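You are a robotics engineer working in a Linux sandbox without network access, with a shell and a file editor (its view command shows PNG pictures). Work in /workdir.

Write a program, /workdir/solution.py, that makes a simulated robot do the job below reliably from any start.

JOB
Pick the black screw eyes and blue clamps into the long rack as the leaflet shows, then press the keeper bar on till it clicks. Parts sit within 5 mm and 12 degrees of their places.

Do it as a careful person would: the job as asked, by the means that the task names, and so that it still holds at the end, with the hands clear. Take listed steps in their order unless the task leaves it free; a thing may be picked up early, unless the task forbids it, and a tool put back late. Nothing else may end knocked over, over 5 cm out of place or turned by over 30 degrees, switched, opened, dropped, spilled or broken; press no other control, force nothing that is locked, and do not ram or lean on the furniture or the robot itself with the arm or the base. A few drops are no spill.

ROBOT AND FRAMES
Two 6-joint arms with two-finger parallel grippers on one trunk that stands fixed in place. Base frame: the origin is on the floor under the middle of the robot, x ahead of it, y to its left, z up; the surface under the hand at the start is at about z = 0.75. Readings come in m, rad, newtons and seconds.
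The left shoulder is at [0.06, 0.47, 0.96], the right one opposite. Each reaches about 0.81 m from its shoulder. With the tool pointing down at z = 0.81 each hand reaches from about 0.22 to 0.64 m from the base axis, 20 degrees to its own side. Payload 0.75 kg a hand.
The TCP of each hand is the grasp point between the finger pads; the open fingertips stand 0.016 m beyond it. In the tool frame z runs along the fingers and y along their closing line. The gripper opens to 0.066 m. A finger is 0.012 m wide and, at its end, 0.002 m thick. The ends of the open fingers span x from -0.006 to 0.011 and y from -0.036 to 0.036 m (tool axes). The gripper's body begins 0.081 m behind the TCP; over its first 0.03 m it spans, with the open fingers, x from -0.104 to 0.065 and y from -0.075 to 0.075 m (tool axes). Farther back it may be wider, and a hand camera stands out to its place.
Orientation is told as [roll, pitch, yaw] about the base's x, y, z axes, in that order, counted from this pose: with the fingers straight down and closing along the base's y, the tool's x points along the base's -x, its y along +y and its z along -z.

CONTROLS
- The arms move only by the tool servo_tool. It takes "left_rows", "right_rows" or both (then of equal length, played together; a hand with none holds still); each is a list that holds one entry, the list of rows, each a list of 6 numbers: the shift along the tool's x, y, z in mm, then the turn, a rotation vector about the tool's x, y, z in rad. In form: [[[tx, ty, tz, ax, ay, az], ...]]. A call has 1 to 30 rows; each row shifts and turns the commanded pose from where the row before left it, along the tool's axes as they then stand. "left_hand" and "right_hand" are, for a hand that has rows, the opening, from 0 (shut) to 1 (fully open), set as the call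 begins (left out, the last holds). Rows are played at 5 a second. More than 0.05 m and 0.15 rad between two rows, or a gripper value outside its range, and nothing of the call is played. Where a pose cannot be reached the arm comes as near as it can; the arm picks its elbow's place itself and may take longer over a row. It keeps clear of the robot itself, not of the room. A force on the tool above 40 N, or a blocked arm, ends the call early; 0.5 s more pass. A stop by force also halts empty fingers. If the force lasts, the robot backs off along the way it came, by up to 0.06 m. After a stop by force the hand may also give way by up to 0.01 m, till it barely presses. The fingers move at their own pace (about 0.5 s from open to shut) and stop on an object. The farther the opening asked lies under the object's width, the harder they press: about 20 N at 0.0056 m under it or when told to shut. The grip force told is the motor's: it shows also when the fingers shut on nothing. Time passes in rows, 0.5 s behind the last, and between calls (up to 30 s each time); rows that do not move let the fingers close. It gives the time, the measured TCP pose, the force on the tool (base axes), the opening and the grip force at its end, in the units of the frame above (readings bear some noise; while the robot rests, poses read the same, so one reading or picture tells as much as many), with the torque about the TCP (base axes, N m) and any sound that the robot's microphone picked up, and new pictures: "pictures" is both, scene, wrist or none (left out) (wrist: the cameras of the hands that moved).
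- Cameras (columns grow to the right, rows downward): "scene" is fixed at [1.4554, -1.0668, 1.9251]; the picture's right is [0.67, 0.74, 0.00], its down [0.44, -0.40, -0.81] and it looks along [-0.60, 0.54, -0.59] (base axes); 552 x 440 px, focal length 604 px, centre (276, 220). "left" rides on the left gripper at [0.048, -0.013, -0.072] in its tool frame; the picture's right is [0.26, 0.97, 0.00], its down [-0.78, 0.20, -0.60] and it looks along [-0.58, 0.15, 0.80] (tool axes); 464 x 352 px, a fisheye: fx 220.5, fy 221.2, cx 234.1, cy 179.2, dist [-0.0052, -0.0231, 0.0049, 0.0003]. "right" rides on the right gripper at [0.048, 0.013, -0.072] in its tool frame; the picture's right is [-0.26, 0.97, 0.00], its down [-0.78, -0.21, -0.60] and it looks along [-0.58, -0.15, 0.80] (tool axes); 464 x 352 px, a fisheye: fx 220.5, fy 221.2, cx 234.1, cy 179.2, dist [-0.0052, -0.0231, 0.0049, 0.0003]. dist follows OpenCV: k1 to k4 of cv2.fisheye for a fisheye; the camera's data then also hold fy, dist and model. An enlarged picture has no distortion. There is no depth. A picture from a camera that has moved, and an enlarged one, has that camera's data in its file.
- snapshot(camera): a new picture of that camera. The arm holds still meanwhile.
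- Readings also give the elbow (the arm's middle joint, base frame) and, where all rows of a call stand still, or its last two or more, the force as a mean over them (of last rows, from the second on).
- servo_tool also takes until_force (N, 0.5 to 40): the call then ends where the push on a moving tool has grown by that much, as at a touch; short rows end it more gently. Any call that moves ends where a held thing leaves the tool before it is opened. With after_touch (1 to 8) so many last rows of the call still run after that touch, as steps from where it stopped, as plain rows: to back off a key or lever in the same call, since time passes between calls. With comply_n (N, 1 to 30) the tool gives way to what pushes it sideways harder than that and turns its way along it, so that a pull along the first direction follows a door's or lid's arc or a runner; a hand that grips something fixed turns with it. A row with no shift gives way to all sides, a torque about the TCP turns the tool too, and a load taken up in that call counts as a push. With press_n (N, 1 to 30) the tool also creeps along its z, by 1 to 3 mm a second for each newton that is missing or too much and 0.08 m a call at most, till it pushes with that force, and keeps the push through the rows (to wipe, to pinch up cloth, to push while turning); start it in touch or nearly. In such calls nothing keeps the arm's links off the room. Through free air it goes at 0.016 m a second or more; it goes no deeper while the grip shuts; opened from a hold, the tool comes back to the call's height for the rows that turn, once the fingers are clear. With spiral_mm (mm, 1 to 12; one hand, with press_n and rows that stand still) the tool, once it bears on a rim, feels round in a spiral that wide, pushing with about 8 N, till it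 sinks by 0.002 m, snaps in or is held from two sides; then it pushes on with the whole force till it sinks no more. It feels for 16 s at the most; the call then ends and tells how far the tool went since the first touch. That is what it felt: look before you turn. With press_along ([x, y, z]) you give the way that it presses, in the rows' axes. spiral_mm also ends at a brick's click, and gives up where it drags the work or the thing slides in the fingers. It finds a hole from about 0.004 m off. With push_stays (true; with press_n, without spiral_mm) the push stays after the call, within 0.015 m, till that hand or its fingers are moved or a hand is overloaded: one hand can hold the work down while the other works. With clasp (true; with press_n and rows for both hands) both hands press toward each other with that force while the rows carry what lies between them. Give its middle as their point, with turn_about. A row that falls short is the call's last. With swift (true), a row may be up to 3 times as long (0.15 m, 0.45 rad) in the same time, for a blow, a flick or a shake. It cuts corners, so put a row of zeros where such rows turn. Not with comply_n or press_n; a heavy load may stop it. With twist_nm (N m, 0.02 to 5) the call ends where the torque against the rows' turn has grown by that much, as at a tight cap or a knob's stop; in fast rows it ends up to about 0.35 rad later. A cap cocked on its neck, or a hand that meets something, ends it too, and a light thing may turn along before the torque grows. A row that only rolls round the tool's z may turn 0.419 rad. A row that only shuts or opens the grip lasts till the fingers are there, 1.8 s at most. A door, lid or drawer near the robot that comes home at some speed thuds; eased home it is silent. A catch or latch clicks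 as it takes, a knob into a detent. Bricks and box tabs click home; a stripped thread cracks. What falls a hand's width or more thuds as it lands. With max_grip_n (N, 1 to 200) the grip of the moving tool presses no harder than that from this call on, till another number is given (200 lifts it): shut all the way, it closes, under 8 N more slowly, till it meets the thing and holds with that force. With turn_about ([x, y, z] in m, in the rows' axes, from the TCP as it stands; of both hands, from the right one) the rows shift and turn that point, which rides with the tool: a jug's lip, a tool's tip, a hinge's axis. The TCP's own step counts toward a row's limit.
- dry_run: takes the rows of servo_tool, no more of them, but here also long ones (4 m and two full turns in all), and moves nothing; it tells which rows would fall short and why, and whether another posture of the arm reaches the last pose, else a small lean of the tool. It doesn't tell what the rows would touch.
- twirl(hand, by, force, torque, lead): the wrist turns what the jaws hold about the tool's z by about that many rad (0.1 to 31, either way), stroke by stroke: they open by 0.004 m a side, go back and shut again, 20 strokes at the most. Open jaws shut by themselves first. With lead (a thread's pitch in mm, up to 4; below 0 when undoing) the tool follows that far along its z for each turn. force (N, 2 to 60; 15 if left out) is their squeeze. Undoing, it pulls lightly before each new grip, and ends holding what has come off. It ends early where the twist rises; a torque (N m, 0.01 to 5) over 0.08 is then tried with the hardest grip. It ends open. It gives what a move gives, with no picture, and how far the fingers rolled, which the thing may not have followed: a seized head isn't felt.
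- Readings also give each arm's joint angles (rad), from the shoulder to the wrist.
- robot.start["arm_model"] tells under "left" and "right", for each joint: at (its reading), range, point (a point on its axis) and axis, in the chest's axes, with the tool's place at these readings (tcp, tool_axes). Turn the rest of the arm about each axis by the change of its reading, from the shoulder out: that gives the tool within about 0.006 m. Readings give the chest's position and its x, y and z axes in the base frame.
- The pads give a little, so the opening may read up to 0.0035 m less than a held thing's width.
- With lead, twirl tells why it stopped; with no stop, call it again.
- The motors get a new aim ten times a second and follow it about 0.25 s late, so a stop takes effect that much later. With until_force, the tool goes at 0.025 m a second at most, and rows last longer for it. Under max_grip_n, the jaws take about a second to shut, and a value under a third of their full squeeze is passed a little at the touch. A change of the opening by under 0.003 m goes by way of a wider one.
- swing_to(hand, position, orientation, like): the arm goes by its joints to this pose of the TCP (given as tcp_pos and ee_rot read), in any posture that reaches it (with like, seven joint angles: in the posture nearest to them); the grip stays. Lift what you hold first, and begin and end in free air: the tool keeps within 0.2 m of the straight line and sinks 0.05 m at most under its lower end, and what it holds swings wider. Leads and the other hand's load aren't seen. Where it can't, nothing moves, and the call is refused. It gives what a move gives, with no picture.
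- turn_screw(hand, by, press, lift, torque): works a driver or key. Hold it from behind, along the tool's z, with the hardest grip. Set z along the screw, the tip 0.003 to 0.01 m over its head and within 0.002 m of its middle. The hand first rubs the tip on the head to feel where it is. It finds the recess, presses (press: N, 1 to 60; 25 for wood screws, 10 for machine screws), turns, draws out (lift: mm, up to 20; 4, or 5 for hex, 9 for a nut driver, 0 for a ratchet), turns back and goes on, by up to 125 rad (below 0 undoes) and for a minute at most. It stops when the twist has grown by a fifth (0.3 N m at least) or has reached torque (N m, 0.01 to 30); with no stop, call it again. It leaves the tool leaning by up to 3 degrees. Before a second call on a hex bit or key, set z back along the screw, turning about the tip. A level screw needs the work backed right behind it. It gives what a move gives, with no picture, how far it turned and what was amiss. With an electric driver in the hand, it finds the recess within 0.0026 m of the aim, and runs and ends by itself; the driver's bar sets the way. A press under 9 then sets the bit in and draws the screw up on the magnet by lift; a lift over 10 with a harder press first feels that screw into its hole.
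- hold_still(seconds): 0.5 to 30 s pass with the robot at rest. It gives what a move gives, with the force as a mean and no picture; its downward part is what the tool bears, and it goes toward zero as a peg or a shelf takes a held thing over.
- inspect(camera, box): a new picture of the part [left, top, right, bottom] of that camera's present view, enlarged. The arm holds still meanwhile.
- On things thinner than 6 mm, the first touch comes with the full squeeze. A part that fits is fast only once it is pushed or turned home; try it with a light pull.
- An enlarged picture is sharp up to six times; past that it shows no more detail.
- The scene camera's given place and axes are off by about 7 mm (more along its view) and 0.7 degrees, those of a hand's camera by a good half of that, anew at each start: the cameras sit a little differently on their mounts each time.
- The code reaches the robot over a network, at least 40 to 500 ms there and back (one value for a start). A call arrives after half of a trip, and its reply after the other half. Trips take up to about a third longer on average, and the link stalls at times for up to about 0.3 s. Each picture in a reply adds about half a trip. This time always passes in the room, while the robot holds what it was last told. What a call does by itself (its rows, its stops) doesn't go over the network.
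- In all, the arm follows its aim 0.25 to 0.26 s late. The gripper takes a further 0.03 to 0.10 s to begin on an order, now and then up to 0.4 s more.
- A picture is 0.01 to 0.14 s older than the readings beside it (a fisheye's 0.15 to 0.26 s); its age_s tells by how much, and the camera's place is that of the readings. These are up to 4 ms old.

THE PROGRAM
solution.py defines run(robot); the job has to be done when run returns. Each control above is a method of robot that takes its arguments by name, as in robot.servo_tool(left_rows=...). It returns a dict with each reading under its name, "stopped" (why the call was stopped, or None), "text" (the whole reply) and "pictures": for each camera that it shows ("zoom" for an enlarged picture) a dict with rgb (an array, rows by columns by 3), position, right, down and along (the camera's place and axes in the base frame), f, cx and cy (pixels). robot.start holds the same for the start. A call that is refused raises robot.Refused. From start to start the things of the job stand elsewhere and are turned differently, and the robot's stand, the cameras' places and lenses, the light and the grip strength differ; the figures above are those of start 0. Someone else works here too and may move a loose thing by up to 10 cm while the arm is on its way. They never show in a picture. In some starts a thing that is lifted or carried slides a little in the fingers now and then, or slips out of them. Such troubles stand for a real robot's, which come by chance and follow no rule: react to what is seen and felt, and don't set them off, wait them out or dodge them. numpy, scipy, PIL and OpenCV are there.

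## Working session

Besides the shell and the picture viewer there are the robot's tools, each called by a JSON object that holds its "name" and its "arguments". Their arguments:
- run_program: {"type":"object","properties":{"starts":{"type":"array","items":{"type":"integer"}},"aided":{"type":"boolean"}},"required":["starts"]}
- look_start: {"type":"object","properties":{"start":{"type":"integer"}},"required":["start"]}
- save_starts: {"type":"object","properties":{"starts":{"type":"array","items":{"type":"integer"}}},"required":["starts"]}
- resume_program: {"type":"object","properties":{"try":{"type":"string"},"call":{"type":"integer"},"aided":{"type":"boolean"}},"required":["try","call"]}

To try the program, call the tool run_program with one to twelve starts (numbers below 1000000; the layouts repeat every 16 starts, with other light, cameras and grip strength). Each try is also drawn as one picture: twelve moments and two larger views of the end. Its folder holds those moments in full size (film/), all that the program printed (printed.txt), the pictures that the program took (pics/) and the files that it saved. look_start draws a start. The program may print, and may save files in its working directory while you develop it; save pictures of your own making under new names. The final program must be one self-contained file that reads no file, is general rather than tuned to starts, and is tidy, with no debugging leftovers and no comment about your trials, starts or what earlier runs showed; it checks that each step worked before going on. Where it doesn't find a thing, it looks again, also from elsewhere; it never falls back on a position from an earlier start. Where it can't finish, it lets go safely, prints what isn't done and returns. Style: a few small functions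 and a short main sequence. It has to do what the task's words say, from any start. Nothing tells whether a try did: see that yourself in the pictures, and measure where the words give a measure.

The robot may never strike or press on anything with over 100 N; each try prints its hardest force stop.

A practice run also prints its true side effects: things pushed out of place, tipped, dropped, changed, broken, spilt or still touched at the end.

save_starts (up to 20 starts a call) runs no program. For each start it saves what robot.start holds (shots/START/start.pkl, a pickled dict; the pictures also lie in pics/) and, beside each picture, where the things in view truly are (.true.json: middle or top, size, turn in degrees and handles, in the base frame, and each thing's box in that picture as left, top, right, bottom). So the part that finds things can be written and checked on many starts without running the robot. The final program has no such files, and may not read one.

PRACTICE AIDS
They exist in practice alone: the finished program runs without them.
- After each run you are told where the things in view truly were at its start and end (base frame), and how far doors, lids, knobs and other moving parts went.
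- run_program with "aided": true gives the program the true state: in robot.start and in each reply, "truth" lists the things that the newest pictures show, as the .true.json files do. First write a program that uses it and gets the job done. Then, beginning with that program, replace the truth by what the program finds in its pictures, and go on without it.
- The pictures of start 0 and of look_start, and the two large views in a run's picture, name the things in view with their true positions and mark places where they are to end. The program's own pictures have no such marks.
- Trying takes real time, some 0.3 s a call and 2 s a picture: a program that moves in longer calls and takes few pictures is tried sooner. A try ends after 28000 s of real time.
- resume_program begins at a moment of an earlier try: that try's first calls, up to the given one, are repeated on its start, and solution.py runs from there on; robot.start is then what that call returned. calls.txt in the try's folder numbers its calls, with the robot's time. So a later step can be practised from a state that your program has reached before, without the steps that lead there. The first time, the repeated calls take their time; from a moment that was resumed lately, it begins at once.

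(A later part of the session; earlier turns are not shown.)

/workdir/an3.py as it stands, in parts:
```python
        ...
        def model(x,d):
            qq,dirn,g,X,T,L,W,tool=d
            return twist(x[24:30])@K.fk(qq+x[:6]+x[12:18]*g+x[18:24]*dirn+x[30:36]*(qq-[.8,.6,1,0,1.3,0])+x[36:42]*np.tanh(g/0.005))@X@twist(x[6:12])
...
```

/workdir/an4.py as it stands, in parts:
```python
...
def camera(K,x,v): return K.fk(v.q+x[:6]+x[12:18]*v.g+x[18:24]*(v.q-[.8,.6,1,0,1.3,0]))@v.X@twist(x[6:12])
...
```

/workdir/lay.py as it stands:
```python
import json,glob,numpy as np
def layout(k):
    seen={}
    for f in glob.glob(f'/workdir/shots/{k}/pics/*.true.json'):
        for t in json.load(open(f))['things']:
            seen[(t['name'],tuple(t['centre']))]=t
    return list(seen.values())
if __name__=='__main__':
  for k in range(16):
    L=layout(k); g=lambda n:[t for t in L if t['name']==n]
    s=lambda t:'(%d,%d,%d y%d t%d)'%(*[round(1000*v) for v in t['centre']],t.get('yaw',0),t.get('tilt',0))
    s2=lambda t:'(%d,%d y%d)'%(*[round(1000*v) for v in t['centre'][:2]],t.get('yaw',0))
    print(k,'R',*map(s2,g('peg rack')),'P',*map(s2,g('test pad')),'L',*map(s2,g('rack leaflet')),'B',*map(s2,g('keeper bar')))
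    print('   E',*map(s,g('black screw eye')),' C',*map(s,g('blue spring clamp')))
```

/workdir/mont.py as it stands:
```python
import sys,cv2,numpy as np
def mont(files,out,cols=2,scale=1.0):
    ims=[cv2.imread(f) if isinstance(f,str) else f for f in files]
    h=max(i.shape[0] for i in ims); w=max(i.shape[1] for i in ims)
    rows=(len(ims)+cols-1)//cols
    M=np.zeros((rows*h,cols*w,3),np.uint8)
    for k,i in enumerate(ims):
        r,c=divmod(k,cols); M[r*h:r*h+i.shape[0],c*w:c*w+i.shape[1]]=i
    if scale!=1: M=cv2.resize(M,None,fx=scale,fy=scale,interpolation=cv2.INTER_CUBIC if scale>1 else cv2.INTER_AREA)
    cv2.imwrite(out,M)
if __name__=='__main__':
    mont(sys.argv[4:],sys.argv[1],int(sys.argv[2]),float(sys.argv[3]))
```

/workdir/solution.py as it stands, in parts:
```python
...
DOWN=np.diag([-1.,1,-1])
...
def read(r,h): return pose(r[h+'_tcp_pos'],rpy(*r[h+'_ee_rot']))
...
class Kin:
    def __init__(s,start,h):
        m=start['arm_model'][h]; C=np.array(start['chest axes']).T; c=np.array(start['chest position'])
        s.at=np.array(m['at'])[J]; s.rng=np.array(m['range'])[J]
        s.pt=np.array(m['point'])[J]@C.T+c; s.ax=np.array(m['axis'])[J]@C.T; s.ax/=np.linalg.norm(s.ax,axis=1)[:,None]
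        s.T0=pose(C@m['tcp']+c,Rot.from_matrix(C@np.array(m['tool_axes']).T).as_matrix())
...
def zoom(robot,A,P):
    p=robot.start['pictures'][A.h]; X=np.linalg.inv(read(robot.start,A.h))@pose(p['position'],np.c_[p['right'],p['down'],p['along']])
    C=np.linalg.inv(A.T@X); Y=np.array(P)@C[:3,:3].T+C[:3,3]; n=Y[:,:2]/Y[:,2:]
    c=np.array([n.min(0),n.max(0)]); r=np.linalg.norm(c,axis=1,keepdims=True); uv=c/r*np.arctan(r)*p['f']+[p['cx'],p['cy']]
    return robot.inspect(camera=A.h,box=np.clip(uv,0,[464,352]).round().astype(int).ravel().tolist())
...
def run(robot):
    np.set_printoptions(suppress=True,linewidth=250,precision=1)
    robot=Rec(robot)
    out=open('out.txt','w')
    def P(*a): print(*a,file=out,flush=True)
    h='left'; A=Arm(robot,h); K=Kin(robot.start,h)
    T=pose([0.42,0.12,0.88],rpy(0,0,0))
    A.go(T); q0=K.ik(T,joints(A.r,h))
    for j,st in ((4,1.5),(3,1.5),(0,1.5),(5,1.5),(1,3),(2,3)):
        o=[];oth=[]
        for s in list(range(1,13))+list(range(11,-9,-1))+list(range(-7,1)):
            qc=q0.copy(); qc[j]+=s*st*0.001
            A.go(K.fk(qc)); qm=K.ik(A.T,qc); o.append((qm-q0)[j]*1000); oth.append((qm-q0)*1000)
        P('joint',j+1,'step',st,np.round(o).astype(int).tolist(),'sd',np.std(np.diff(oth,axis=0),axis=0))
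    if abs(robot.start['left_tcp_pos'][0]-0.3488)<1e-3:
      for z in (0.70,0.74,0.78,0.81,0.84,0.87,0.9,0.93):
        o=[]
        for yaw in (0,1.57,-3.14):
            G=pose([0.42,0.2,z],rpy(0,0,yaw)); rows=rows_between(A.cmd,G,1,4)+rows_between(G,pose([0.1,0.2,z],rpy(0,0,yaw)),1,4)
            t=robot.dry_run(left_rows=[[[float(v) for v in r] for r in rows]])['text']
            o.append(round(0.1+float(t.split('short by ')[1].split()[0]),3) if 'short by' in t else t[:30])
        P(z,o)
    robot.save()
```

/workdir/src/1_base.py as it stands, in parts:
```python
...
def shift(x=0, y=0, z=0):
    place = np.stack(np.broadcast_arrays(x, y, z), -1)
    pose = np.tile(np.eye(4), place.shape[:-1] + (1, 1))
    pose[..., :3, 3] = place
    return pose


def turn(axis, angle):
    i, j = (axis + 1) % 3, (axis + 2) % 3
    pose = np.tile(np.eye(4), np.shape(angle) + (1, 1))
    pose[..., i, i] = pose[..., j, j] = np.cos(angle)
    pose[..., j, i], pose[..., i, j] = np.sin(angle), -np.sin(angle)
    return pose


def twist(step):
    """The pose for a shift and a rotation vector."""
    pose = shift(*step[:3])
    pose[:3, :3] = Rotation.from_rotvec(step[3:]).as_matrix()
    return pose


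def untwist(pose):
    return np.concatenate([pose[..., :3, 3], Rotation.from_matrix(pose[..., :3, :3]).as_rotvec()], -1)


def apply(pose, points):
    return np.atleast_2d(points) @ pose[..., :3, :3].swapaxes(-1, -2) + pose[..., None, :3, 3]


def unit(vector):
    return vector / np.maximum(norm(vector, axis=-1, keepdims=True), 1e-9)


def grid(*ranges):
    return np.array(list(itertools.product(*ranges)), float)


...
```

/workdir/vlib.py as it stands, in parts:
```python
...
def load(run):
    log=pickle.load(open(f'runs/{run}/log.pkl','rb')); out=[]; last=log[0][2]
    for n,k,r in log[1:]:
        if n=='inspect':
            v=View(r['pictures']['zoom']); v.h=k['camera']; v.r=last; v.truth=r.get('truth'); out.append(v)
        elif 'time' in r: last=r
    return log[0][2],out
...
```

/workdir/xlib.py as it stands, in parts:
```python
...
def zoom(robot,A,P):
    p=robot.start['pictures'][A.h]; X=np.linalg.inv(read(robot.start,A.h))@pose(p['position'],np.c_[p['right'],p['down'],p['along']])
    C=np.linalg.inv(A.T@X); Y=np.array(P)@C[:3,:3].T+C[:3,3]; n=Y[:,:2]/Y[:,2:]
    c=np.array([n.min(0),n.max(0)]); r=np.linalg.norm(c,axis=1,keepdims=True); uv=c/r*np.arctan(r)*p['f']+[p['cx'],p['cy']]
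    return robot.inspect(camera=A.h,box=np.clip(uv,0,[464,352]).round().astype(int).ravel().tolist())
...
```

```bash
cd /workdir; cat > src/2_outlines.py <<'E'


# ---------------------------------------------------------------- outlines
# A model is a list of short rods, one to a row: middle, direction, the side on which it can
# be an outline, radius, how strictly it keeps to that side, and colour.

DARK, BLUE, ORANGE, WHITE, RIDGE = range(5)


def wire(points, radius, colour, side=(0, 0, 0), strict=-1, step=2):
    rows = []
    for a, b in itertools.pairwise(np.array(points, float)):
        count = max(1, round(norm(b - a) / step))
        rows += [np.r_[a + (b - a) * (i + 0.5) / count, unit(b - a), side, radius, strict, colour]
                 for i in range(count)]
    return np.array(rows)


def block(middle, size, radius, colour, step=3):
    half = np.array(size) / 2 - radius
    sides = [(np.roll([0, a, b], axis), np.eye(3)[axis]) for axis in (X, Y, Z) for a, b in grid((-1, 1), (-1, 1))]
    return np.vstack([wire([middle + half * (side - way), middle + half * (side + way)],
                           radius, colour, unit(side), 0.707, step) for side, way in sides])


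def rim(points, radius, colour, step=2):
    """The upper edge of a body whose top is on the left of the line through the points."""
    return np.vstack([wire([a, b], radius, colour, unit(np.cross(unit(b - a), [0, 0, 1]) + [0, 0, 1]), 0.707, step)
                      for a, b in itertools.pairwise(np.array(points, float))])


def arc(radius, z=0, half=180, count=13):
    return apply(turn(Z, np.radians(np.linspace(-half, half, count))), [radius, 0, z])[:, 0]


def placed(model, poses):
    return np.vstack([np.c_[apply(pose, model[:, :3]), model[:, 3:6] @ pose[:3, :3].T,
                            model[:, 6:9] @ pose[:3, :3].T, model[:, 9:]] for pose in poses])


def sleeve(start, end):
    """The blue sleeve of a clamp's lever, rounded at its end."""
    way = np.sign(end - start)
    half = np.array([(start, 0, 4.3 * way), (end - 3 * way, 0, 4.3 * way), (end - 0.9 * way, 0, 3.4 * way),
                     (end, 0, 1.3 * way)])
    return np.vstack([wire([a, b], 1.6, BLUE, np.cross(unit(b - a), [0, 1, 0]), 0, 1.5)
                      for a, b in itertools.pairwise(np.vstack([half, half[::-1] * [1, 1, -1]]))])


def finger_corners(width, back):
    """The corners of both fingers, so far behind their tips, in the tool frame."""
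    tip = np.array([(8.6, 0, 15.5), (-1.4, 0, 15.5), (-1.4, 1.5, 15.5), (8.6, 1.5, 15.5)]) + [0, width / 2, 0]
    corners = tip + back * np.array([(0.35, 0, -1), (-0.15, 0, -1), (-0.19, 0.3, -1), (0.21, 0.42, -1)])
    return np.array([corners, corners * [1, -1, 1]])


def finger_model(width):
    rows = []
    for tip, root, sign in zip(finger_corners(width, 0), finger_corners(width, 26), (1, -1)):
        for i, side in enumerate([(1, -1, 0.3), (-1, -1, 0.3), (-1, 1, 0.7), (1, 1, 0.7)]):
            rows.append(wire([tip[i], root[i]], 0, DARK, unit(np.multiply(side, [1, sign, 1])), 0.65))
        rows.append(wire(tip[:2], 0, DARK, unit([0, -sign, 1]), 0.7))
        rows.append(wire(tip[2:], 0, DARK, unit([0, sign, 1.4]), 0.7))
    return np.vstack(rows)


PEGS = shift(26, [41, 88, 135], 0)
POCKETS = shift(-17.3, [-21.5, -75.5, -129.5], 0)
BOTH_FACES = turn(X, [0, np.pi])
LEVERS = BOTH_FACES @ shift(y=8.5) @ turn(Z, np.radians(-14.7))

RACK_MODEL = np.vstack([block([0, 0, -3], (100, 330, 6), 1, ORANGE),
                        placed(np.vstack([wire([(0, 0, 24), (0, 0, 47)], 3.7, WHITE),
                                          rim(arc(2.4, 48), 1.3, WHITE)]), PEGS)])
EYE_MODEL = np.vstack([wire([(-22, -0.6, 0), *arc(12.85, 0, 124, 28), (-22, 0.6, 0)], 2.75, DARK),
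                       wire([(-25, 0, 0), (-62, 0, 0)], 2.55, DARK)])
CLAMP_MODEL = placed(np.vstack([sleeve(-3, -25.3), sleeve(17.5, 24.6)]), LEVERS)
BAR_MODEL = block([0, 0, 0], (125, 18, 16), 0.3, DARK, 2)
E
cat > src/3_vision.py <<'E'


# ---------------------------------------------------------------- pictures

def camera_pose(picture):
    pose = shift(*np.multiply(picture["position"], 1000))
    pose[:3, :3] = Rotation.from_matrix(np.c_[picture["right"], picture["down"], picture["along"]]).as_matrix()
    return pose


class View:
    """An enlarged picture with the pose of its camera."""

    def __init__(self, picture):
        self.rgb = cv2.GaussianBlur(picture["rgb"].astype(np.float32), (0, 0), 0.7)
        self.focal, self.middle = picture["f"], np.array([picture["cx"], picture["cy"]]) - 0.5
        self.pose = camera_pose(picture)
        self.clear = np.pad(np.ones(np.subtract(self.rgb.shape[:2], 8), np.float32), 4)

    def project(self, points):
        local = apply(inv(self.pose), points)
        return local[..., :2] / np.maximum(local[..., 2:], 5) * self.focal + self.middle

    def at_height(self, pixels, z):
        rays = np.insert((pixels - self.middle) / self.focal, 2, 1, -1) @ self.pose[:3, :3].T
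        return self.pose[:3, 3] + rays * (z - self.pose[Z, 3]) / np.minimum(rays[..., 2:], -0.01)

    def hide(self, points):
        cv2.fillConvexPoly(self.clear, cv2.convexHull(self.project(points).round().astype(np.int32)), 0)


def sample(image, pixels):
    """The image at a table of pixel positions."""
    return cv2.remap(image, pixels.astype(np.float32), None, cv2.INTER_LINEAR)


def outline(model, pose, view):
    """Points, outward normals and colours of the outline that the view should show."""
    across = np.cross(model[:, 3:6], unit(model[:, :3] - apply(inv(pose), view.pose[:3, 3])))
    rods, across = np.vstack([model, model]), np.vstack([across, -across])
    normals = unit(across)
    points = apply(pose, rods[:, :3] + normals * rods[:, 9:10])
    keep = ((normals * rods[:, 6:9]).sum(1) >= rods[:, 10]) & (norm(across, axis=1) > 0.25)
    keep &= sample(view.clear, view.project(points)[None])[0] > 0.5
    return points[keep], normals[keep] @ pose[:3, :3].T, rods[keep, 11]


def edge_strength(strips, colours):
    """How strongly each strip of pixels steps from its colour to the warm tones of the workplace."""
    red, green, blue = strips.transpose(2, 0, 1)
    warmth = red - blue
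    hue = (green - blue) / np.maximum(warmth, 1)
    (red_in, blue_in, warm_in, hue_in), (red_out, blue_out, warm_out, hue_out) = (
        np.roll([red, blue, warmth, hue], by, 2) for by in (2, -3))
    dull = warm_in < 0.5 * warm_out
    orange = (hue_in < 0.48) & (warm_in > 0.4 * red_in)
    fits = np.choose(colours, [dull & (red_in < 0.85 * red_out),
                               dull & (np.minimum(warm_in, np.roll(warm_in, 1, 1)) < 4),
                               orange & (hue_in < hue_out - 0.07) & (red_in > 0.6 * red_out),
                               dull & (blue_in > blue_out),
                               orange & (hue_out < 0.48)])
    level = np.choose(colours, [-warmth, -warmth, 2 * red - 3 * green + 0.6 * blue, -warmth, red + green])
    return np.roll(level, 1, 1) - np.roll(level, -1, 1), fits & (warm_out > np.maximum(0.25 * red_out, 15))


def find_edges(model, pose, view, reach):
    """For each outline point: how it moves with the pose, how far off its edge is (or nan), mm per pixel."""
    points, normals, colours = outline(model, pose, view)
    if not len(points):
        return np.zeros((0, 8))
    flat = normals @ view.pose[:3, :2]
    scale = apply(inv(view.pose), points)[:, Z] / view.focal * norm(flat, axis=1)
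    span = np.clip(reach / scale, 2.5, 40)[:, None]
    steps = np.arange(-int(span.max()) - 4, int(span.max()) + 5)
    strips = sample(view.rgb, view.project(points)[:, None] + unit(flat)[:, None] * steps[:, None])
    slope, fits = edge_strength(strips, colours.astype(int)[:, None])
    fits &= (abs(steps) <= span) & (slope > 5) & (slope >= np.roll(slope, 1, 1)) & (slope >= np.roll(slope, -1, 1))
    best = np.maximum((fits * slope * np.exp(-1.5 * (steps / span) ** 2)).argmax(1), 1)
    before, peak, after = (slope[np.arange(len(best)), best + i] for i in (-1, 0, 1))
    offset = steps[best] + 0.5 * (before - after) / np.minimum(before - 2 * peak + after, -1e-6)
    own_normals = normals @ pose[:3, :3]
    return np.c_[own_normals, np.cross(apply(inv(pose), points), own_normals),
                 np.where(fits.any(1), offset * scale, np.nan), scale]


@dataclass
class Fit:
    pose: np.ndarray
    covariance: np.ndarray
    matched: int
    share: float


def fit(model, guess, views, covariance, reach):
    """Moves the model from a guessed pose until its outline lies on the edges in the views."""
    pose, prior = guess, inv(covariance)
    for reach in np.maximum(np.geomspace(reach, 0.9, 3 + round(np.sqrt(reach))), 1.2):
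        edges = np.vstack([find_edges(model, pose, view, reach) for view in views])
        found = edges[np.isfinite(edges[:, 6])]
        motion, offset, noise = found[:, :6], found[:, 6], np.hypot(found[:, 7], 0.35)
        step = np.zeros(6)
        for tolerance in reach * np.array([1, 0.5, 0.25, 0.2]):
            weight = 1 / (1 + ((offset - motion @ step) / np.maximum(tolerance, noise / 2)) ** 2) / noise ** 2
            information = motion.T * weight @ motion + prior
            step = inv(information) @ (motion.T * weight @ offset - prior @ untwist(inv(guess) @ pose))
        pose = pose @ twist(step)
    matched = np.sum(abs(offset - motion @ step) < noise)
    return Fit(pose, inv(information), matched, matched / max(len(edges), 1))


def spread(mm, rad):
    """The covariance of a pose that is uncertain by so much along and about its own axes."""
    return np.diag(np.r_[np.broadcast_to(mm, 3), np.broadcast_to(rad, 3)] ** 2.0)
E
cat > src/4_arm.py <<'E'


# ---------------------------------------------------------------- arms

UPPER_ARM, FOREARM, HAND = 305.9, 300, 199.7
LOWEST = np.array([-2.9, -1.2, 0.42, -1.5, 0.3, -2.98])
HIGHEST = np.array([2.9, 1.39, 2.7, 1.5, 2.13, 2.98])
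FRICTION_SLACK = np.array([6.5, 15, 9.5, 6, 6, 5]) / 1000


class Arm:
    def __init__(self, robot, side):
        self.robot, self.side, self.reply = robot, side, robot.start
        self.shoulder = 1000 * np.add(robot.start["chest position"], robot.start["arm_model"][side]["point"][1])
        self.shoulder = self.shoulder.round()
        self.lens = robot.start["pictures"][side]
        self.mount = inv(self.reading) @ camera_pose(self.lens)
        self.command = self.angles
        self.lead = np.array([0, -12, 4, -4, -6, 0]) / 1000
        self.heading = np.zeros(6)

    @property
    def reading(self):
        roll, pitch, yaw = self.reply[f"{self.side}_ee_rot"]
        place = np.multiply(self.reply[f"{self.side}_tcp_pos"], 1000)
        return shift(*place) @ turn(Z, yaw) @ turn(Y, pitch) @ turn(X, roll) @ DOWN

    @property
    def angles(self):
        return self.inverse(self.reading)

    @property
    def width(self):
        return 1000 * self.reply[f"{self.side}_gripper_width"]

    def links(self, angles):
        """The poses of the forearm, at the elbow, and of the tool."""
        swing, lean, bend, roll, pitch, spin = np.moveaxis(angles, -1, 0)
        elbow = shift(*self.shoulder) @ turn(Z, swing) @ turn(Y, lean) @ shift(z=UPPER_ARM) @ turn(Y, bend)
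        return elbow, elbow @ shift(z=FOREARM) @ turn(Z, roll) @ turn(Y, pitch) @ turn(Z, spin) @ shift(z=HAND)

    def inverse(self, tool):
        wrist = tool[..., :3, 3] - HAND * tool[..., :3, Z] - self.shoulder
        length = norm(wrist, axis=-1)
        swing = np.arctan2(wrist[..., Y], wrist[..., X])
        bend = np.arccos(np.clip((length ** 2 - UPPER_ARM ** 2 - FOREARM ** 2) / (2 * UPPER_ARM * FOREARM), -1, 1))
        lean = np.arccos(wrist[..., Z] / length) - np.arctan2(np.sin(bend), UPPER_ARM / FOREARM + np.cos(bend))
        hand = turn(Y, -lean - bend) @ turn(Z, -swing) @ tool
        return np.stack([swing, lean, bend, np.arctan2(hand[..., Y, Z], hand[..., X, Z]),
                         np.arccos(np.clip(hand[..., Z, Z], -1, 1)), np.arctan2(hand[..., Z, Y], -hand[..., Z, X])], -1)

    def play(self, rows, opening=None, **options):
        if opening is not None:
            options[f"{self.side}_hand"] = float(np.clip(opening / FULL_OPENING, 0, 1))
        for first in range(0, len(rows), 30):
            self.reply = self.robot.servo_tool(**{f"{self.side}_rows": [rows[first:first + 30].tolist()]}, **options)
            if self.reply["stopped"] or "out of reach" in self.reply["text"]:
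                self.command = self.angles
                return False
        return True

    def move(self, goal, step=30, **options):
        """Turns the joints to the goal. Each is commanded ahead by what its friction takes up."""
        moving = abs(goal - self.angles) > 0.002
        self.heading = np.where(moving, np.sign(goal - self.angles), self.heading / 2)
        start, self.command = self.command, goal + self.lead + self.heading * FRICTION_SLACK
        for count in itertools.count(1):
            poses = self.links(np.linspace(start, self.command, count + 1))[1]
            rows = untwist(inv(poses[:-1]) @ poses[1:])
            if norm(rows[:, :3], axis=1).max() <= step and norm(rows[:, 3:], axis=1).max() <= 0.13:
                break
        arrived = self.play(np.vstack([rows, np.zeros((2, 6))]), **options)
        if arrived:
            self.lead = np.where(moving, self.command - self.angles - self.heading * FRICTION_SLACK, self.lead)
        return arrived

    def picture(self, camera, points):
        """An enlarged picture of the points."""
        local = apply(inv(camera), points)
        flat = local[:, :2] / np.maximum(local[:, 2:], 5)
        corners = np.array([flat.min(0), flat.max(0)])
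        box = unit(corners) * np.arctan(norm(corners, axis=1, keepdims=True)) * self.lens["f"]
        size = self.lens["rgb"].shape[1::-1]
        box = np.clip(box + [self.lens["cx"], self.lens["cy"]], [[0, 0], [40, 40]], [np.subtract(size, 40), size])
        return View(self.robot.inspect(camera=self.side, box=box.round().astype(int).ravel().tolist())["pictures"]["zoom"])
E
cat > rec.py <<'E'


import pickle, time, traceback
class Rec:
    def __init__(s,robot): s.robot=robot; s.log=[('start',{},robot.start)]; s.start=robot.start; s.Refused=robot.Refused
    def __getattr__(s,n):
        def f(**k):
            r=getattr(s.robot,n)(**k); c=dict(r); c['pictures']={a:{x:y for x,y in p.items() if x!='rgb'} for a,p in r.get('pictures',{}).items()}
            s.log.append((n,k,c)); return r
        return f
    def save(s,name='log.pkl'): pickle.dump(s.log,open(name,'wb'))
E
cat > e6.py <<'E'
import json
LAY=%s
def run(robot):
    robot=Rec(robot); moves=[]
    y0=robot.start['left_tcp_pos']; L=min(LAY,key=lambda l:norm(np.subtract(l['tcp'],y0)))
    rack=np.array(L['rack'])
    arms=[Arm(robot,'left'),Arm(robot,'right')]
    def go(a,T,**k):
        q0=a.angles; g=a.inverse(T); a.move(g,**k); moves.append((a.side,q0,g,a.command,a.angles,a.heading,untwist(inv(T)@a.reading)))
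    try:
        for a,s in zip(arms,(1,-1)):
            go(a,shift(*a.reading[:2,3],1100)@turn(Z,-0.26*s)@DOWN,opening=0)
        for a,s in zip(arms,(1,-1)):
            go(a,shift(260,60+220*s,1100)@turn(Z,-0.26*s)@DOWN)
        for a,s in zip(arms,(1,-1)):
            a.picture(a.reading@a.mount,grid((280,640),(-280,400),[760]))
        for a,s in zip(arms,(1,-1)):
            go(a,shift(rack[0]-150,rack[1]+200*s,1100)@turn(Z,-0.26*s)@DOWN)
        for a,s in zip(arms,(1,-1)):
            C=a.reading@a.mount
            for ys in ((-180,200),(130,470)): a.picture(C,grid((-210,110),s*np.array(ys),[0])+[*rack[:2],760])
            if s<0: a.picture(C,grid((-210,110),(-250,-500),[0,200])+[*rack[:2],760])
            for p in L['parts']:
                if (p[1]-rack[1])*s>0: a.picture(C,grid((-70,70),(-70,70),[0])+p)
        for a,s in zip(arms,(1,-1)):
            T=shift(min(rack[0]-80,400),(150 if s>0 else -20),0)@turn(Z,-2.0*s)@DOWN
            for z,d,st in ((900,0,30),(875,0,30),(860,2,5),(850,1,5),(840,1,5),(860,1,5),(850,-1,5),(840,-1,5)):
                go(a,shift(d,d,z)@T,step=st,opening=16)
            go(a,shift(z=900)@T)
            a.picture(a.reading@a.mount,grid((-60,60),(-165,165),[0])+[*rack[:2],760])
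            go(a,shift(260,60+220*s,1100)@turn(Z,-0.26*s)@DOWN)
    finally:
        robot.save(); pickle.dump(moves,open('moves.pkl','wb'))
E
python - <<'E'
from lay import *
import pickle
LAY=[]
for k in range(16):
    L=layout(k); s=pickle.load(open(f'shots/{k}/start.pkl','rb'))
    c=lambda t:[round(1000*v) for v in t['centre']]
    LAY.append(dict(tcp=s['left_tcp_pos'],rack=[c(t) for t in L if t['name']=='peg rack'][0],parts=[c(t) for t in L if t['name'] in('black screw eye','blue spring clamp','keeper bar')]))
open('solution.py','w').write(''.join(open(f).read() for f in sorted(glob.glob('src/*.py'))+['rec.py'])+open('e6.py').read()%repr(LAY))
E
python -c "import solution"
```

```text
(no output)
```

{"name": "run_program", "arguments": {"starts": [3,4,7,8], "aided": true}}

```text
start 3: the program ran to its end; ended at 55 s after 42 calls; force stops 0; side effects: none; picture: runs/010_start3/film.png
truly, at the start (base frame, m): peg rack middle [0.388, 0.13, 0.789], turned -90.0 degrees; black screw eye middle [0.327, 0.477, 0.753], turned 49.0 degrees; black screw eye middle [0.3, 0.339, 0.764], turned -174.0 degrees; black screw eye middle [0.229, 0.017, 0.764], turned 51.0 degrees; blue spring clamp middle [0.236, 0.168, 0.767], turned 169.0 degrees; blue spring clamp middle [0.207, 0.109, 0.752], turned 73.0 degrees; blue spring clamp middle [0.313, -0.106, 0.767], turned 30.0 degrees; keeper bar middle [0.425, 0.05, 0.775], turned -90.0 degrees; clamp lever middle [0.322, -0.12, 0.767], turned to -0.0 degrees (shut 0.0, open 27.0); test pad middle [0.34, 0.13, 0.755], turned -90.0 degrees; clamp lever middle [0.209, 0.114, 0.767], turned to -0.0 degrees (shut 0.0, open 27.0); clamp lever middle [0.238, 0.183, 0.767], turned to -0.0 degrees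 (shut 0.0, open 27.0); clamp tray middle [0.512, 0.36, 0.766], turned -90.0 degrees; spring clamp middle [0.647, -0.01, 0.796], turned 60.0 degrees; clamp lever middle [0.662, -0.017, 0.796], turned to -0.0 degrees (shut 0.0, open 27.0); screw eye middle [0.646, -0.117, 0.793], turned -75.0 degrees
truly, at the end (base frame, m): peg rack middle [0.388, 0.13, 0.789], turned -90.0 degrees; black screw eye middle [0.327, 0.477, 0.753], turned 49.0 degrees; black screw eye middle [0.3, 0.339, 0.764], turned -174.0 degrees; black screw eye middle [0.229, 0.017, 0.764], turned 51.0 degrees; blue spring clamp middle [0.236, 0.168, 0.767], turned 169.0 degrees; blue spring clamp middle [0.207, 0.109, 0.752], turned 73.0 degrees; blue spring clamp middle [0.313, -0.106, 0.767], turned 30.0 degrees; keeper bar middle [0.425, 0.05, 0.775], turned -90.0 degrees; clamp lever middle [0.322, -0.12, 0.767], turned to -0.0 degrees (shut 0.0, open 27.0); clamp lever middle [0.238, 0.183, 0.767], turned to -0.0 degrees (shut 0.0, open 27.0); clamp lever middle [0.209, 0.114, 0.767], turned to -0.0 degrees (shut 0.0, open 27.0); rack leaflet middle [0.332, -0.433, 0.883], turned -95.0 degrees; test pad middle [0.34, 0.13, 0.755], turned -90.0 degrees; clamp tray middle [0.512, 0.36, 0.766], turned -90.0 degrees
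truly, parts that move: clamp lever turns from 0 (shut) to 27 (open) degrees: -0 at the start, -0 to -0 on the way, -0 at the end; clamp lever turns from 0 (shut) to 27 (open) degrees: -0 at the start, -0 to -0 on the way, -0 at the end; clamp lever turns from 0 (shut) to 27 (open) degrees: -0 at the start, -0 to -0 on the way, -0 at the end; clamp lever turns from 0 (shut) to 27 (open) degrees: -0 at the start, -0 to -0 on the way, -0 at the end

start 4: the program ran to its end; ended at 55 s after 42 calls; force stops 0; side effects: none; picture: runs/010_start4/film.png
truly, at the start (base frame, m): peg rack middle [0.438, 0.08, 0.789], turned -90.0 degrees; black screw eye middle [0.26, 0.114, 0.753], turned -86.0 degrees; black screw eye middle [0.306, 0.209, 0.764], turned 31.0 degrees; black screw eye middle [0.283, -0.1, 0.764], turned 74.0 degrees; blue spring clamp middle [0.519, -0.114, 0.756], turned -101.0 degrees; blue spring clamp middle [0.334, 0.283, 0.767], turned -162.0 degrees; blue spring clamp middle [0.295, -0.188, 0.767], turned 47.0 degrees; keeper bar middle [0.474, 0.0, 0.775], turned -90.0 degrees; clamp lever middle [0.308, -0.198, 0.767], turned to -0.0 degrees (shut 0.0, open 27.0); clamp lever middle [0.505, -0.113, 0.763], turned to -0.0 degrees (shut 0.0, open 27.0); clamp lever middle [0.329, 0.298, 0.767], turned to -0.0 degrees (shut 0.0, open 27.0); test pad middle [0.39, 0.08, 0.755], turned -90.0 degrees; clamp tray middle [0.562, 0.31, 0.766], turned -90.0 degrees; rack leaflet middle [0.372, -0.46, 0.883], turned -85.0 degrees; screw eye middle [0.696, -0.167, 0.793], turned -75.0 degrees; spring clamp middle [0.698, -0.06, 0.796], turned 60.0 degrees
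truly, at the end (base frame, m): peg rack middle [0.438, 0.08, 0.789], turned -90.0 degrees; black screw eye middle [0.26, 0.114, 0.753], turned -86.0 degrees; black screw eye middle [0.306, 0.209, 0.764], turned 31.0 degrees; black screw eye middle [0.283, -0.1, 0.764], turned 74.0 degrees; blue spring clamp middle [0.519, -0.114, 0.756], turned -101.0 degrees; blue spring clamp middle [0.334, 0.283, 0.767], turned -162.0 degrees; blue spring clamp middle [0.295, -0.188, 0.767], turned 47.0 degrees; keeper bar middle [0.474, 0.0, 0.775], turned -90.0 degrees; clamp lever middle [0.329, 0.298, 0.767], turned to -0.0 degrees (shut 0.0, open 27.0); clamp lever middle [0.308, -0.198, 0.767], turned to -0.0 degrees (shut 0.0, open 27.0); rack leaflet middle [0.372, -0.46, 0.883], turned -85.0 degrees; test pad middle [0.39, 0.08, 0.755], turned -90.0 degrees; clamp lever middle [0.505, -0.113, 0.763], turned to -0.0 degrees (shut 0.0, open 27.0)
truly, parts that move: clamp lever turns from 0 (shut) to 27 (open) degrees: -0 at the start, -0 to -0 on the way, -0 at the end; clamp lever turns from 0 (shut) to 27 (open) degrees: -0 at the start, -0 to -0 on the way, -0 at the end; clamp lever turns from 0 (shut) to 27 (open) degrees: -0 at the start, -0 to -0 on the way, -0 at the end; clamp lever turns from 0 (shut) to 27 (open) degrees: -0 at the start, -0 to -0 on the way, -0 at the end

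start 7: the program ran to its end; ended at 59 s after 42 calls; force stops 0; side effects: none; picture: runs/010_start7/film.png
truly, at the start (base frame, m): peg rack middle [0.448, -0.074, 0.789], turned -87.0 degrees; black screw eye middle [0.384, 0.273, 0.759], turned 155.0 degrees; black screw eye middle [0.295, 0.161, 0.764], turned -100.0 degrees; black screw eye middle [0.332, -0.089, 0.764], turned 75.0 degrees; blue spring clamp middle [0.342, -0.289, 0.767], turned -79.0 degrees; blue spring clamp middle [0.268, 0.047, 0.768], turned -96.0 degrees; blue spring clamp middle [0.275, -0.138, 0.764], turned -79.0 degrees; keeper bar middle [0.523, -0.133, 0.758], turned -93.0 degrees; test pad middle [0.39, -0.02, 0.755], turned -90.0 degrees; clamp lever middle [0.269, 0.05, 0.752], turned to -0.0 degrees (shut 0.0, open 27.0); clamp lever middle [0.327, -0.293, 0.767], turned to -0.0 degrees (shut 0.0, open 27.0); clamp lever middle [0.262, -0.14, 0.756], turned to -0.0 degrees (shut 0.0, open 27.0); clamp tray middle [0.562, 0.21, 0.766], turned -90.0 degrees; rack leaflet middle [0.399, -0.563, 0.883], turned -92.0 degrees; screw eye middle [0.696, -0.267, 0.793], turned -74.0 degrees
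truly, at the end (base frame, m): peg rack middle [0.448, -0.074, 0.789], turned -87.0 degrees; black screw eye middle [0.384, 0.273, 0.759], turned 155.0 degrees; black screw eye middle [0.295, 0.161, 0.764], turned -100.0 degrees; black screw eye middle [0.332, -0.089, 0.764], turned 75.0 degrees; blue spring clamp middle [0.342, -0.289, 0.767], turned -79.0 degrees; blue spring clamp middle [0.268, 0.047, 0.768], turned -96.0 degrees; blue spring clamp middle [0.275, -0.138, 0.764], turned -79.0 degrees; keeper bar middle [0.523, -0.133, 0.758], turned -93.0 degrees; clamp lever middle [0.262, -0.14, 0.756], turned to -0.0 degrees (shut 0.0, open 27.0); clamp lever middle [0.327, -0.293, 0.767], turned to -0.0 degrees (shut 0.0, open 27.0); test pad middle [0.39, -0.02, 0.755], turned -90.0 degrees; clamp lever middle [0.269, 0.05, 0.752], turned to -0.0 degrees (shut 0.0, open 27.0)
truly, parts that move: clamp lever turns from 0 (shut) to 27 (open) degrees: -0 at the start, -0 to -0 on the way, -0 at the end; clamp lever turns from 0 (shut) to 27 (open) degrees: -0 at the start, -0 to -0 on the way, -0 at the end; clamp lever turns from 0 (shut) to 27 (open) degrees: -0 at the start, -0 to -0 on the way, -0 at the end; clamp lever turns from 0 (shut) to 27 (open) degrees: -0 at the start, -0 to -0 on the way, -0 at the end

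start 8: the program ran to its end; ended at 63 s after 42 calls; force stops 0; side effects: none; picture: runs/010_start8/film.png
truly, at the start (base frame, m): peg rack middle [0.438, 0.18, 0.789], turned -90.0 degrees; black screw eye middle [0.441, 0.449, 0.764], turned 52.0 degrees; black screw eye middle [0.309, 0.409, 0.764], turned -98.0 degrees; black screw eye middle [0.464, -0.095, 0.764], turned 170.0 degrees; blue spring clamp middle [0.31, 0.039, 0.767], turned -176.0 degrees; blue spring clamp middle [0.307, 0.193, 0.767], turned 34.0 degrees; blue spring clamp middle [0.358, -0.077, 0.767], turned -1.0 degrees; keeper bar middle [0.475, 0.1, 0.775], turned -90.0 degrees; clamp lever middle [0.308, 0.054, 0.767], turned to -0.0 degrees (shut 0.0, open 27.0); clamp lever middle [0.358, -0.093, 0.767], turned to -0.0 degrees (shut 0.0, open 27.0); clamp lever middle [0.316, 0.18, 0.767], turned to -0.0 degrees (shut 0.0, open 27.0); test pad middle [0.39, 0.18, 0.755], turned -90.0 degrees; clamp tray middle [0.562, 0.41, 0.766], turned -90.0 degrees; eye tray middle [0.562, 0.565, 0.766], turned -90.0 degrees; rack leaflet middle [0.381, -0.387, 0.883], turned -92.0 degrees; spring clamp middle [0.697, 0.04, 0.796], turned 60.0 degrees
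truly, at the end (base frame, m): peg rack middle [0.438, 0.18, 0.789], turned -90.0 degrees; black screw eye middle [0.441, 0.449, 0.764], turned 52.0 degrees; black screw eye middle [0.309, 0.409, 0.764], turned -98.0 degrees; black screw eye middle [0.464, -0.095, 0.764], turned 170.0 degrees; blue spring clamp middle [0.31, 0.039, 0.767], turned -176.0 degrees; blue spring clamp middle [0.307, 0.193, 0.767], turned 34.0 degrees; blue spring clamp middle [0.358, -0.077, 0.767], turned -1.0 degrees; keeper bar middle [0.475, 0.1, 0.775], turned -90.0 degrees; clamp lever middle [0.316, 0.18, 0.767], turned to -0.0 degrees (shut 0.0, open 27.0); clamp lever middle [0.358, -0.093, 0.767], turned to -0.0 degrees (shut 0.0, open 27.0); rack leaflet middle [0.381, -0.387, 0.883], turned -92.0 degrees; test pad middle [0.39, 0.18, 0.755], turned -90.0 degrees; clamp lever middle [0.308, 0.054, 0.767], turned to -0.0 degrees (shut 0.0, open 27.0)
truly, parts that move: clamp lever turns from 0 (shut) to 27 (open) degrees: -0 at the start, -0 to -0 on the way, -0 at the end; clamp lever turns from 0 (shut) to 27 (open) degrees: -0 at the start, -0 to -0 on the way, -0 at the end; clamp lever turns from 0 (shut) to 27 (open) degrees: -0 at the start, -0 to -0 on the way, -0 at the end; clamp lever turns from 0 (shut) to 27 (open) degrees: -0 at the start, -0 to -0 on the way, -0 at the end
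```

```bash
cd /workdir
python - <<'E'
import pickle,numpy as np,glob
np.set_printoptions(suppress=True,linewidth=200,precision=1,floatmode='fixed')
for k in (3,8):
    for h,q0,g,c,q,hd,e in pickle.load(open(f'runs/010_start{k}/moves.pkl','rb'))[6:]:
        print(h[0],np.round((g-q0)*1000).astype(int),'lead',np.round((c-q)*1000).astype(int),'err',np.round((q-g)*1000).astype(int),e[:3])
from mont import mont
fs=[]
for k in (4,7):
    f=sorted(glob.glob(f'runs/010_start{k}/pics/*zoom.png')); print(len(f)); fs+=f
mont(fs,'tmp/a.png',6,0.65)
E
```

```text
l [-249  696  -88   -1 -606 1494] lead [-5  0 -7 -4 -2  1] err [ 2 25 -8  0 -7  9] [-0.4  2.5  8.2]
l [ -2  14  42   0 -67  -9] lead [-3  1  8 -7 -3  1] err [  2  -1   4   3   1 -10] [ 1.9 -1.0  0.9]
l [  5  26  15  -3 -45  17] lead [ 2  3 10 -7 -8  2] err [ 6 -2 -2 -3  5  9] [ 1.6  0.7 -1.4]
l [ -9  21  11   3 -33 -13] lead [-6  0 10 -8 -8  0] err [-5  3  0 13  0 -8] [ 0.3 -0.3  1.2]
l [  5  16   9 -13 -29   8] lead [  3   5   7 -10  -4   5] err [  4  -5   3 -10  -5   5] [-0.0  0.4 -1.2]
l [ -4 -33 -22  10  62  -5] lead [ -9 -16  -9  -2   0  -6] err [-1 -9 -3  4  8  0] [-0.1  0.3 -4.5]
l [ -5  29  11  -4 -36  -7] lead [ -7   2   8 -11  -6   0] err [-2 12  2 -3 -5 -5] [-0.7 -1.5  5.5]
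l [  2   7   7   3 -23   5] lead [ 4  2  9 -8 -9 10] err [ 2  0 -2  9  3  0] [ 2.1  1.3 -0.5]
l [   1 -103  -69   -9  172    4] lead [  1 -15  -8  -9  -4   4] err [ -1 -13  -1 -11   7   6] [-1.8 -1.1 -5.5]
l [  152  -522   -43    11   572 -1594] lead [  4  -7 -12  -4   4  -7] err [ 0 -9  4  7 -8  0] [-0.3  1.2 -1.2]
r [  -96   303   163    16  -483 -1831] lead [-2 14 -3  1  5 -2] err [-14   7  -2  14  -7  -6] [ 2.6 -3.8  3.1]
r [ 14  18  43 -14 -60   6] lead [ 4 11  2 -5  1  9] err [ 7  3 -5 -6  3 -1] [-2.4  1.0 -0.2]
r [ -9  25   8   6 -34   0] lead [-6 12  4  7 -2  5] err [-3 -1 -2  0  3  2] [ 1.4 -1.0 -1.2]
r [  4   9  22   0 -32  -1] lead [ 4 13  1  2  2  2] err [ 3  0  3  2 -4  3] [-1.6  1.4  0.8]
r [ -3  14   7  -2 -20  -3] lead [-5 13  3  4 -4 -5] err [-4  0 -2 -2  7  4] [ 2.4 -0.9 -0.6]
r [  4 -27 -20   2  42  -4] lead [  5 -15  -8   0  -1  -5] err [ 3 -2 -8  2  9  0] [-2.1  0.6 -3.3]
r [ -2   5  37  -2 -41   2] lead [-1 18 -4  1  7  1] err [  3  -4  15   0 -20  -4] [-1.1  1.2  2.4]
r [-3 17 -5  0 -4  4] lead [ -4  15 -14   4   7   4] err [ -4   3 -10  -3   0   0] [ 0.3 -3.6 -1.1]
r [  3 -69 -82   3 158  -1] lead [  3 -13 -13   6   3   1] err [ 5 -2 -1  1 16  1] [-0.7  4.1 -1.4]
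r [ -75 -573  197   -1  363 1669] lead [ -2   6 -12  -1  13   4] err [ -8 -19  18   4  -9   0] [ 1.3 -3.9 -1.6]
l [-454  721 -177   13 -553 1286] lead [ -8   9 -18  -7  -2   1] err [ 4  8  7 12 -3  3] [ 4.6 -0.5  5.4]
l [ -4  28  28 -12 -68  -3] lead [ -7   3   6 -14  -3  -3] err [-1  5 -5 -5  1 -6] [-1.9  0.4  1.0]
l [  8  18  23   5 -42  12] lead [  2   1  10 -10  -5  10] err [ 4  3 -4  8  2 -3] [2.7 1.8 0.1]
l [ -7  14  14  -8 -29   0] lead [ -8   0   8 -16  -6   7] err [-3  1  2 -7  0  0] [-1.9 -1.8  0.8]
l [  3  17   7   7 -27   0] lead [  0   3   8 -11  -4   5] err [ 5 -3  0  8 -2  1] [ 3.0  2.0 -1.4]
l [ -5 -31 -20  -8  56  -1] lead [ -2 -26   1 -18  -7   7] err [-11  -1 -12  -5  15  -1] [-5.6 -1.1 -3.4]
l [  4  18  22   5 -42  -5] lead [  2   3   8 -10  -3  -4] err [  8   1  12   4 -16   4] [4.5 0.5 3.4]
l [ -8  17  -3  -4 -11  -4] lead [ -4   0  -5 -15  -7   6] err [ -6   3  -7  -7   4 -10] [-4.1 -0.5 -0.3]
l [ 10 -97 -65   7 161  13] lead [  7 -19  -9 -10  -6  10] err [  1 -11   4   6  11   6] [ 2.7 -2.0 -3.4]
l [   60  -621   101    -6   515 -1685] lead [15 -4 -2 -9  3  0] err [ -8 -15  12 -13  -9   0] [ 4.3 -3.0 -0.6]
r [ -137   -37   741    12  -720 -1875] lead [ -5 -23   8  -2   0 -10] err [ -6  45 -80  10  37   2] [-3.7 -8.4  0.9]
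r [   6  -25  127  -10 -105   -2] lead [  6 -24  19  -4 -13  -2] err [  2   1 -11  -9  12  -8] [ 0.4 -0.7 -2.8]
r [ -3  26  12   9 -41   7] lead [-5  8  7 -2  0  7] err [ -1  -2  12  10 -12   1] [-0.6  1.0  2.5]
r [  2   7  13 -10 -18  -1] lead [ 0  7  6 -4 -7  4] err [ -2   1   1 -10   6   1] [ 3.3 -0.2  0.7]
r [  2  11  11  10 -30  -1] lead [ 1  6  7  0 -6  0] err [-2  1 -1  8 -1  3] [-0.8 -0.0  0.2]
r [  2 -24 -24  -8  50  -3] lead [  3 -21  -1  -4  -6  -1] err [ -2  -2 -10  -9  12  -2] [ 2.2 -2.1 -4.3]
r [  3   2  45   9 -47   3] lead [ 4  6  4 -2  0  3] err [  4   2  14  10 -17   6] [-3.0  2.8  5.1]
r [ -4  10  -2 -10  -7  -6] lead [-2  6 -3 -4 -1  2] err [ -7   0 -12  -9   1  -8] [ 3.1 -5.7 -3.3]
r [  7 -54 -94   9 159   8] lead [  6 -22   6  -1  -6  12] err [ 5 -1 -9  9 17  0] [-3.1  3.2 -3.4]
r [   7 -681  396   -9  278 1752] lead [10  0 -3 -3  6  9] err [ -3 -23  28 -10 -11   3] [ 1.8 -5.9  0.0]
16
16
```

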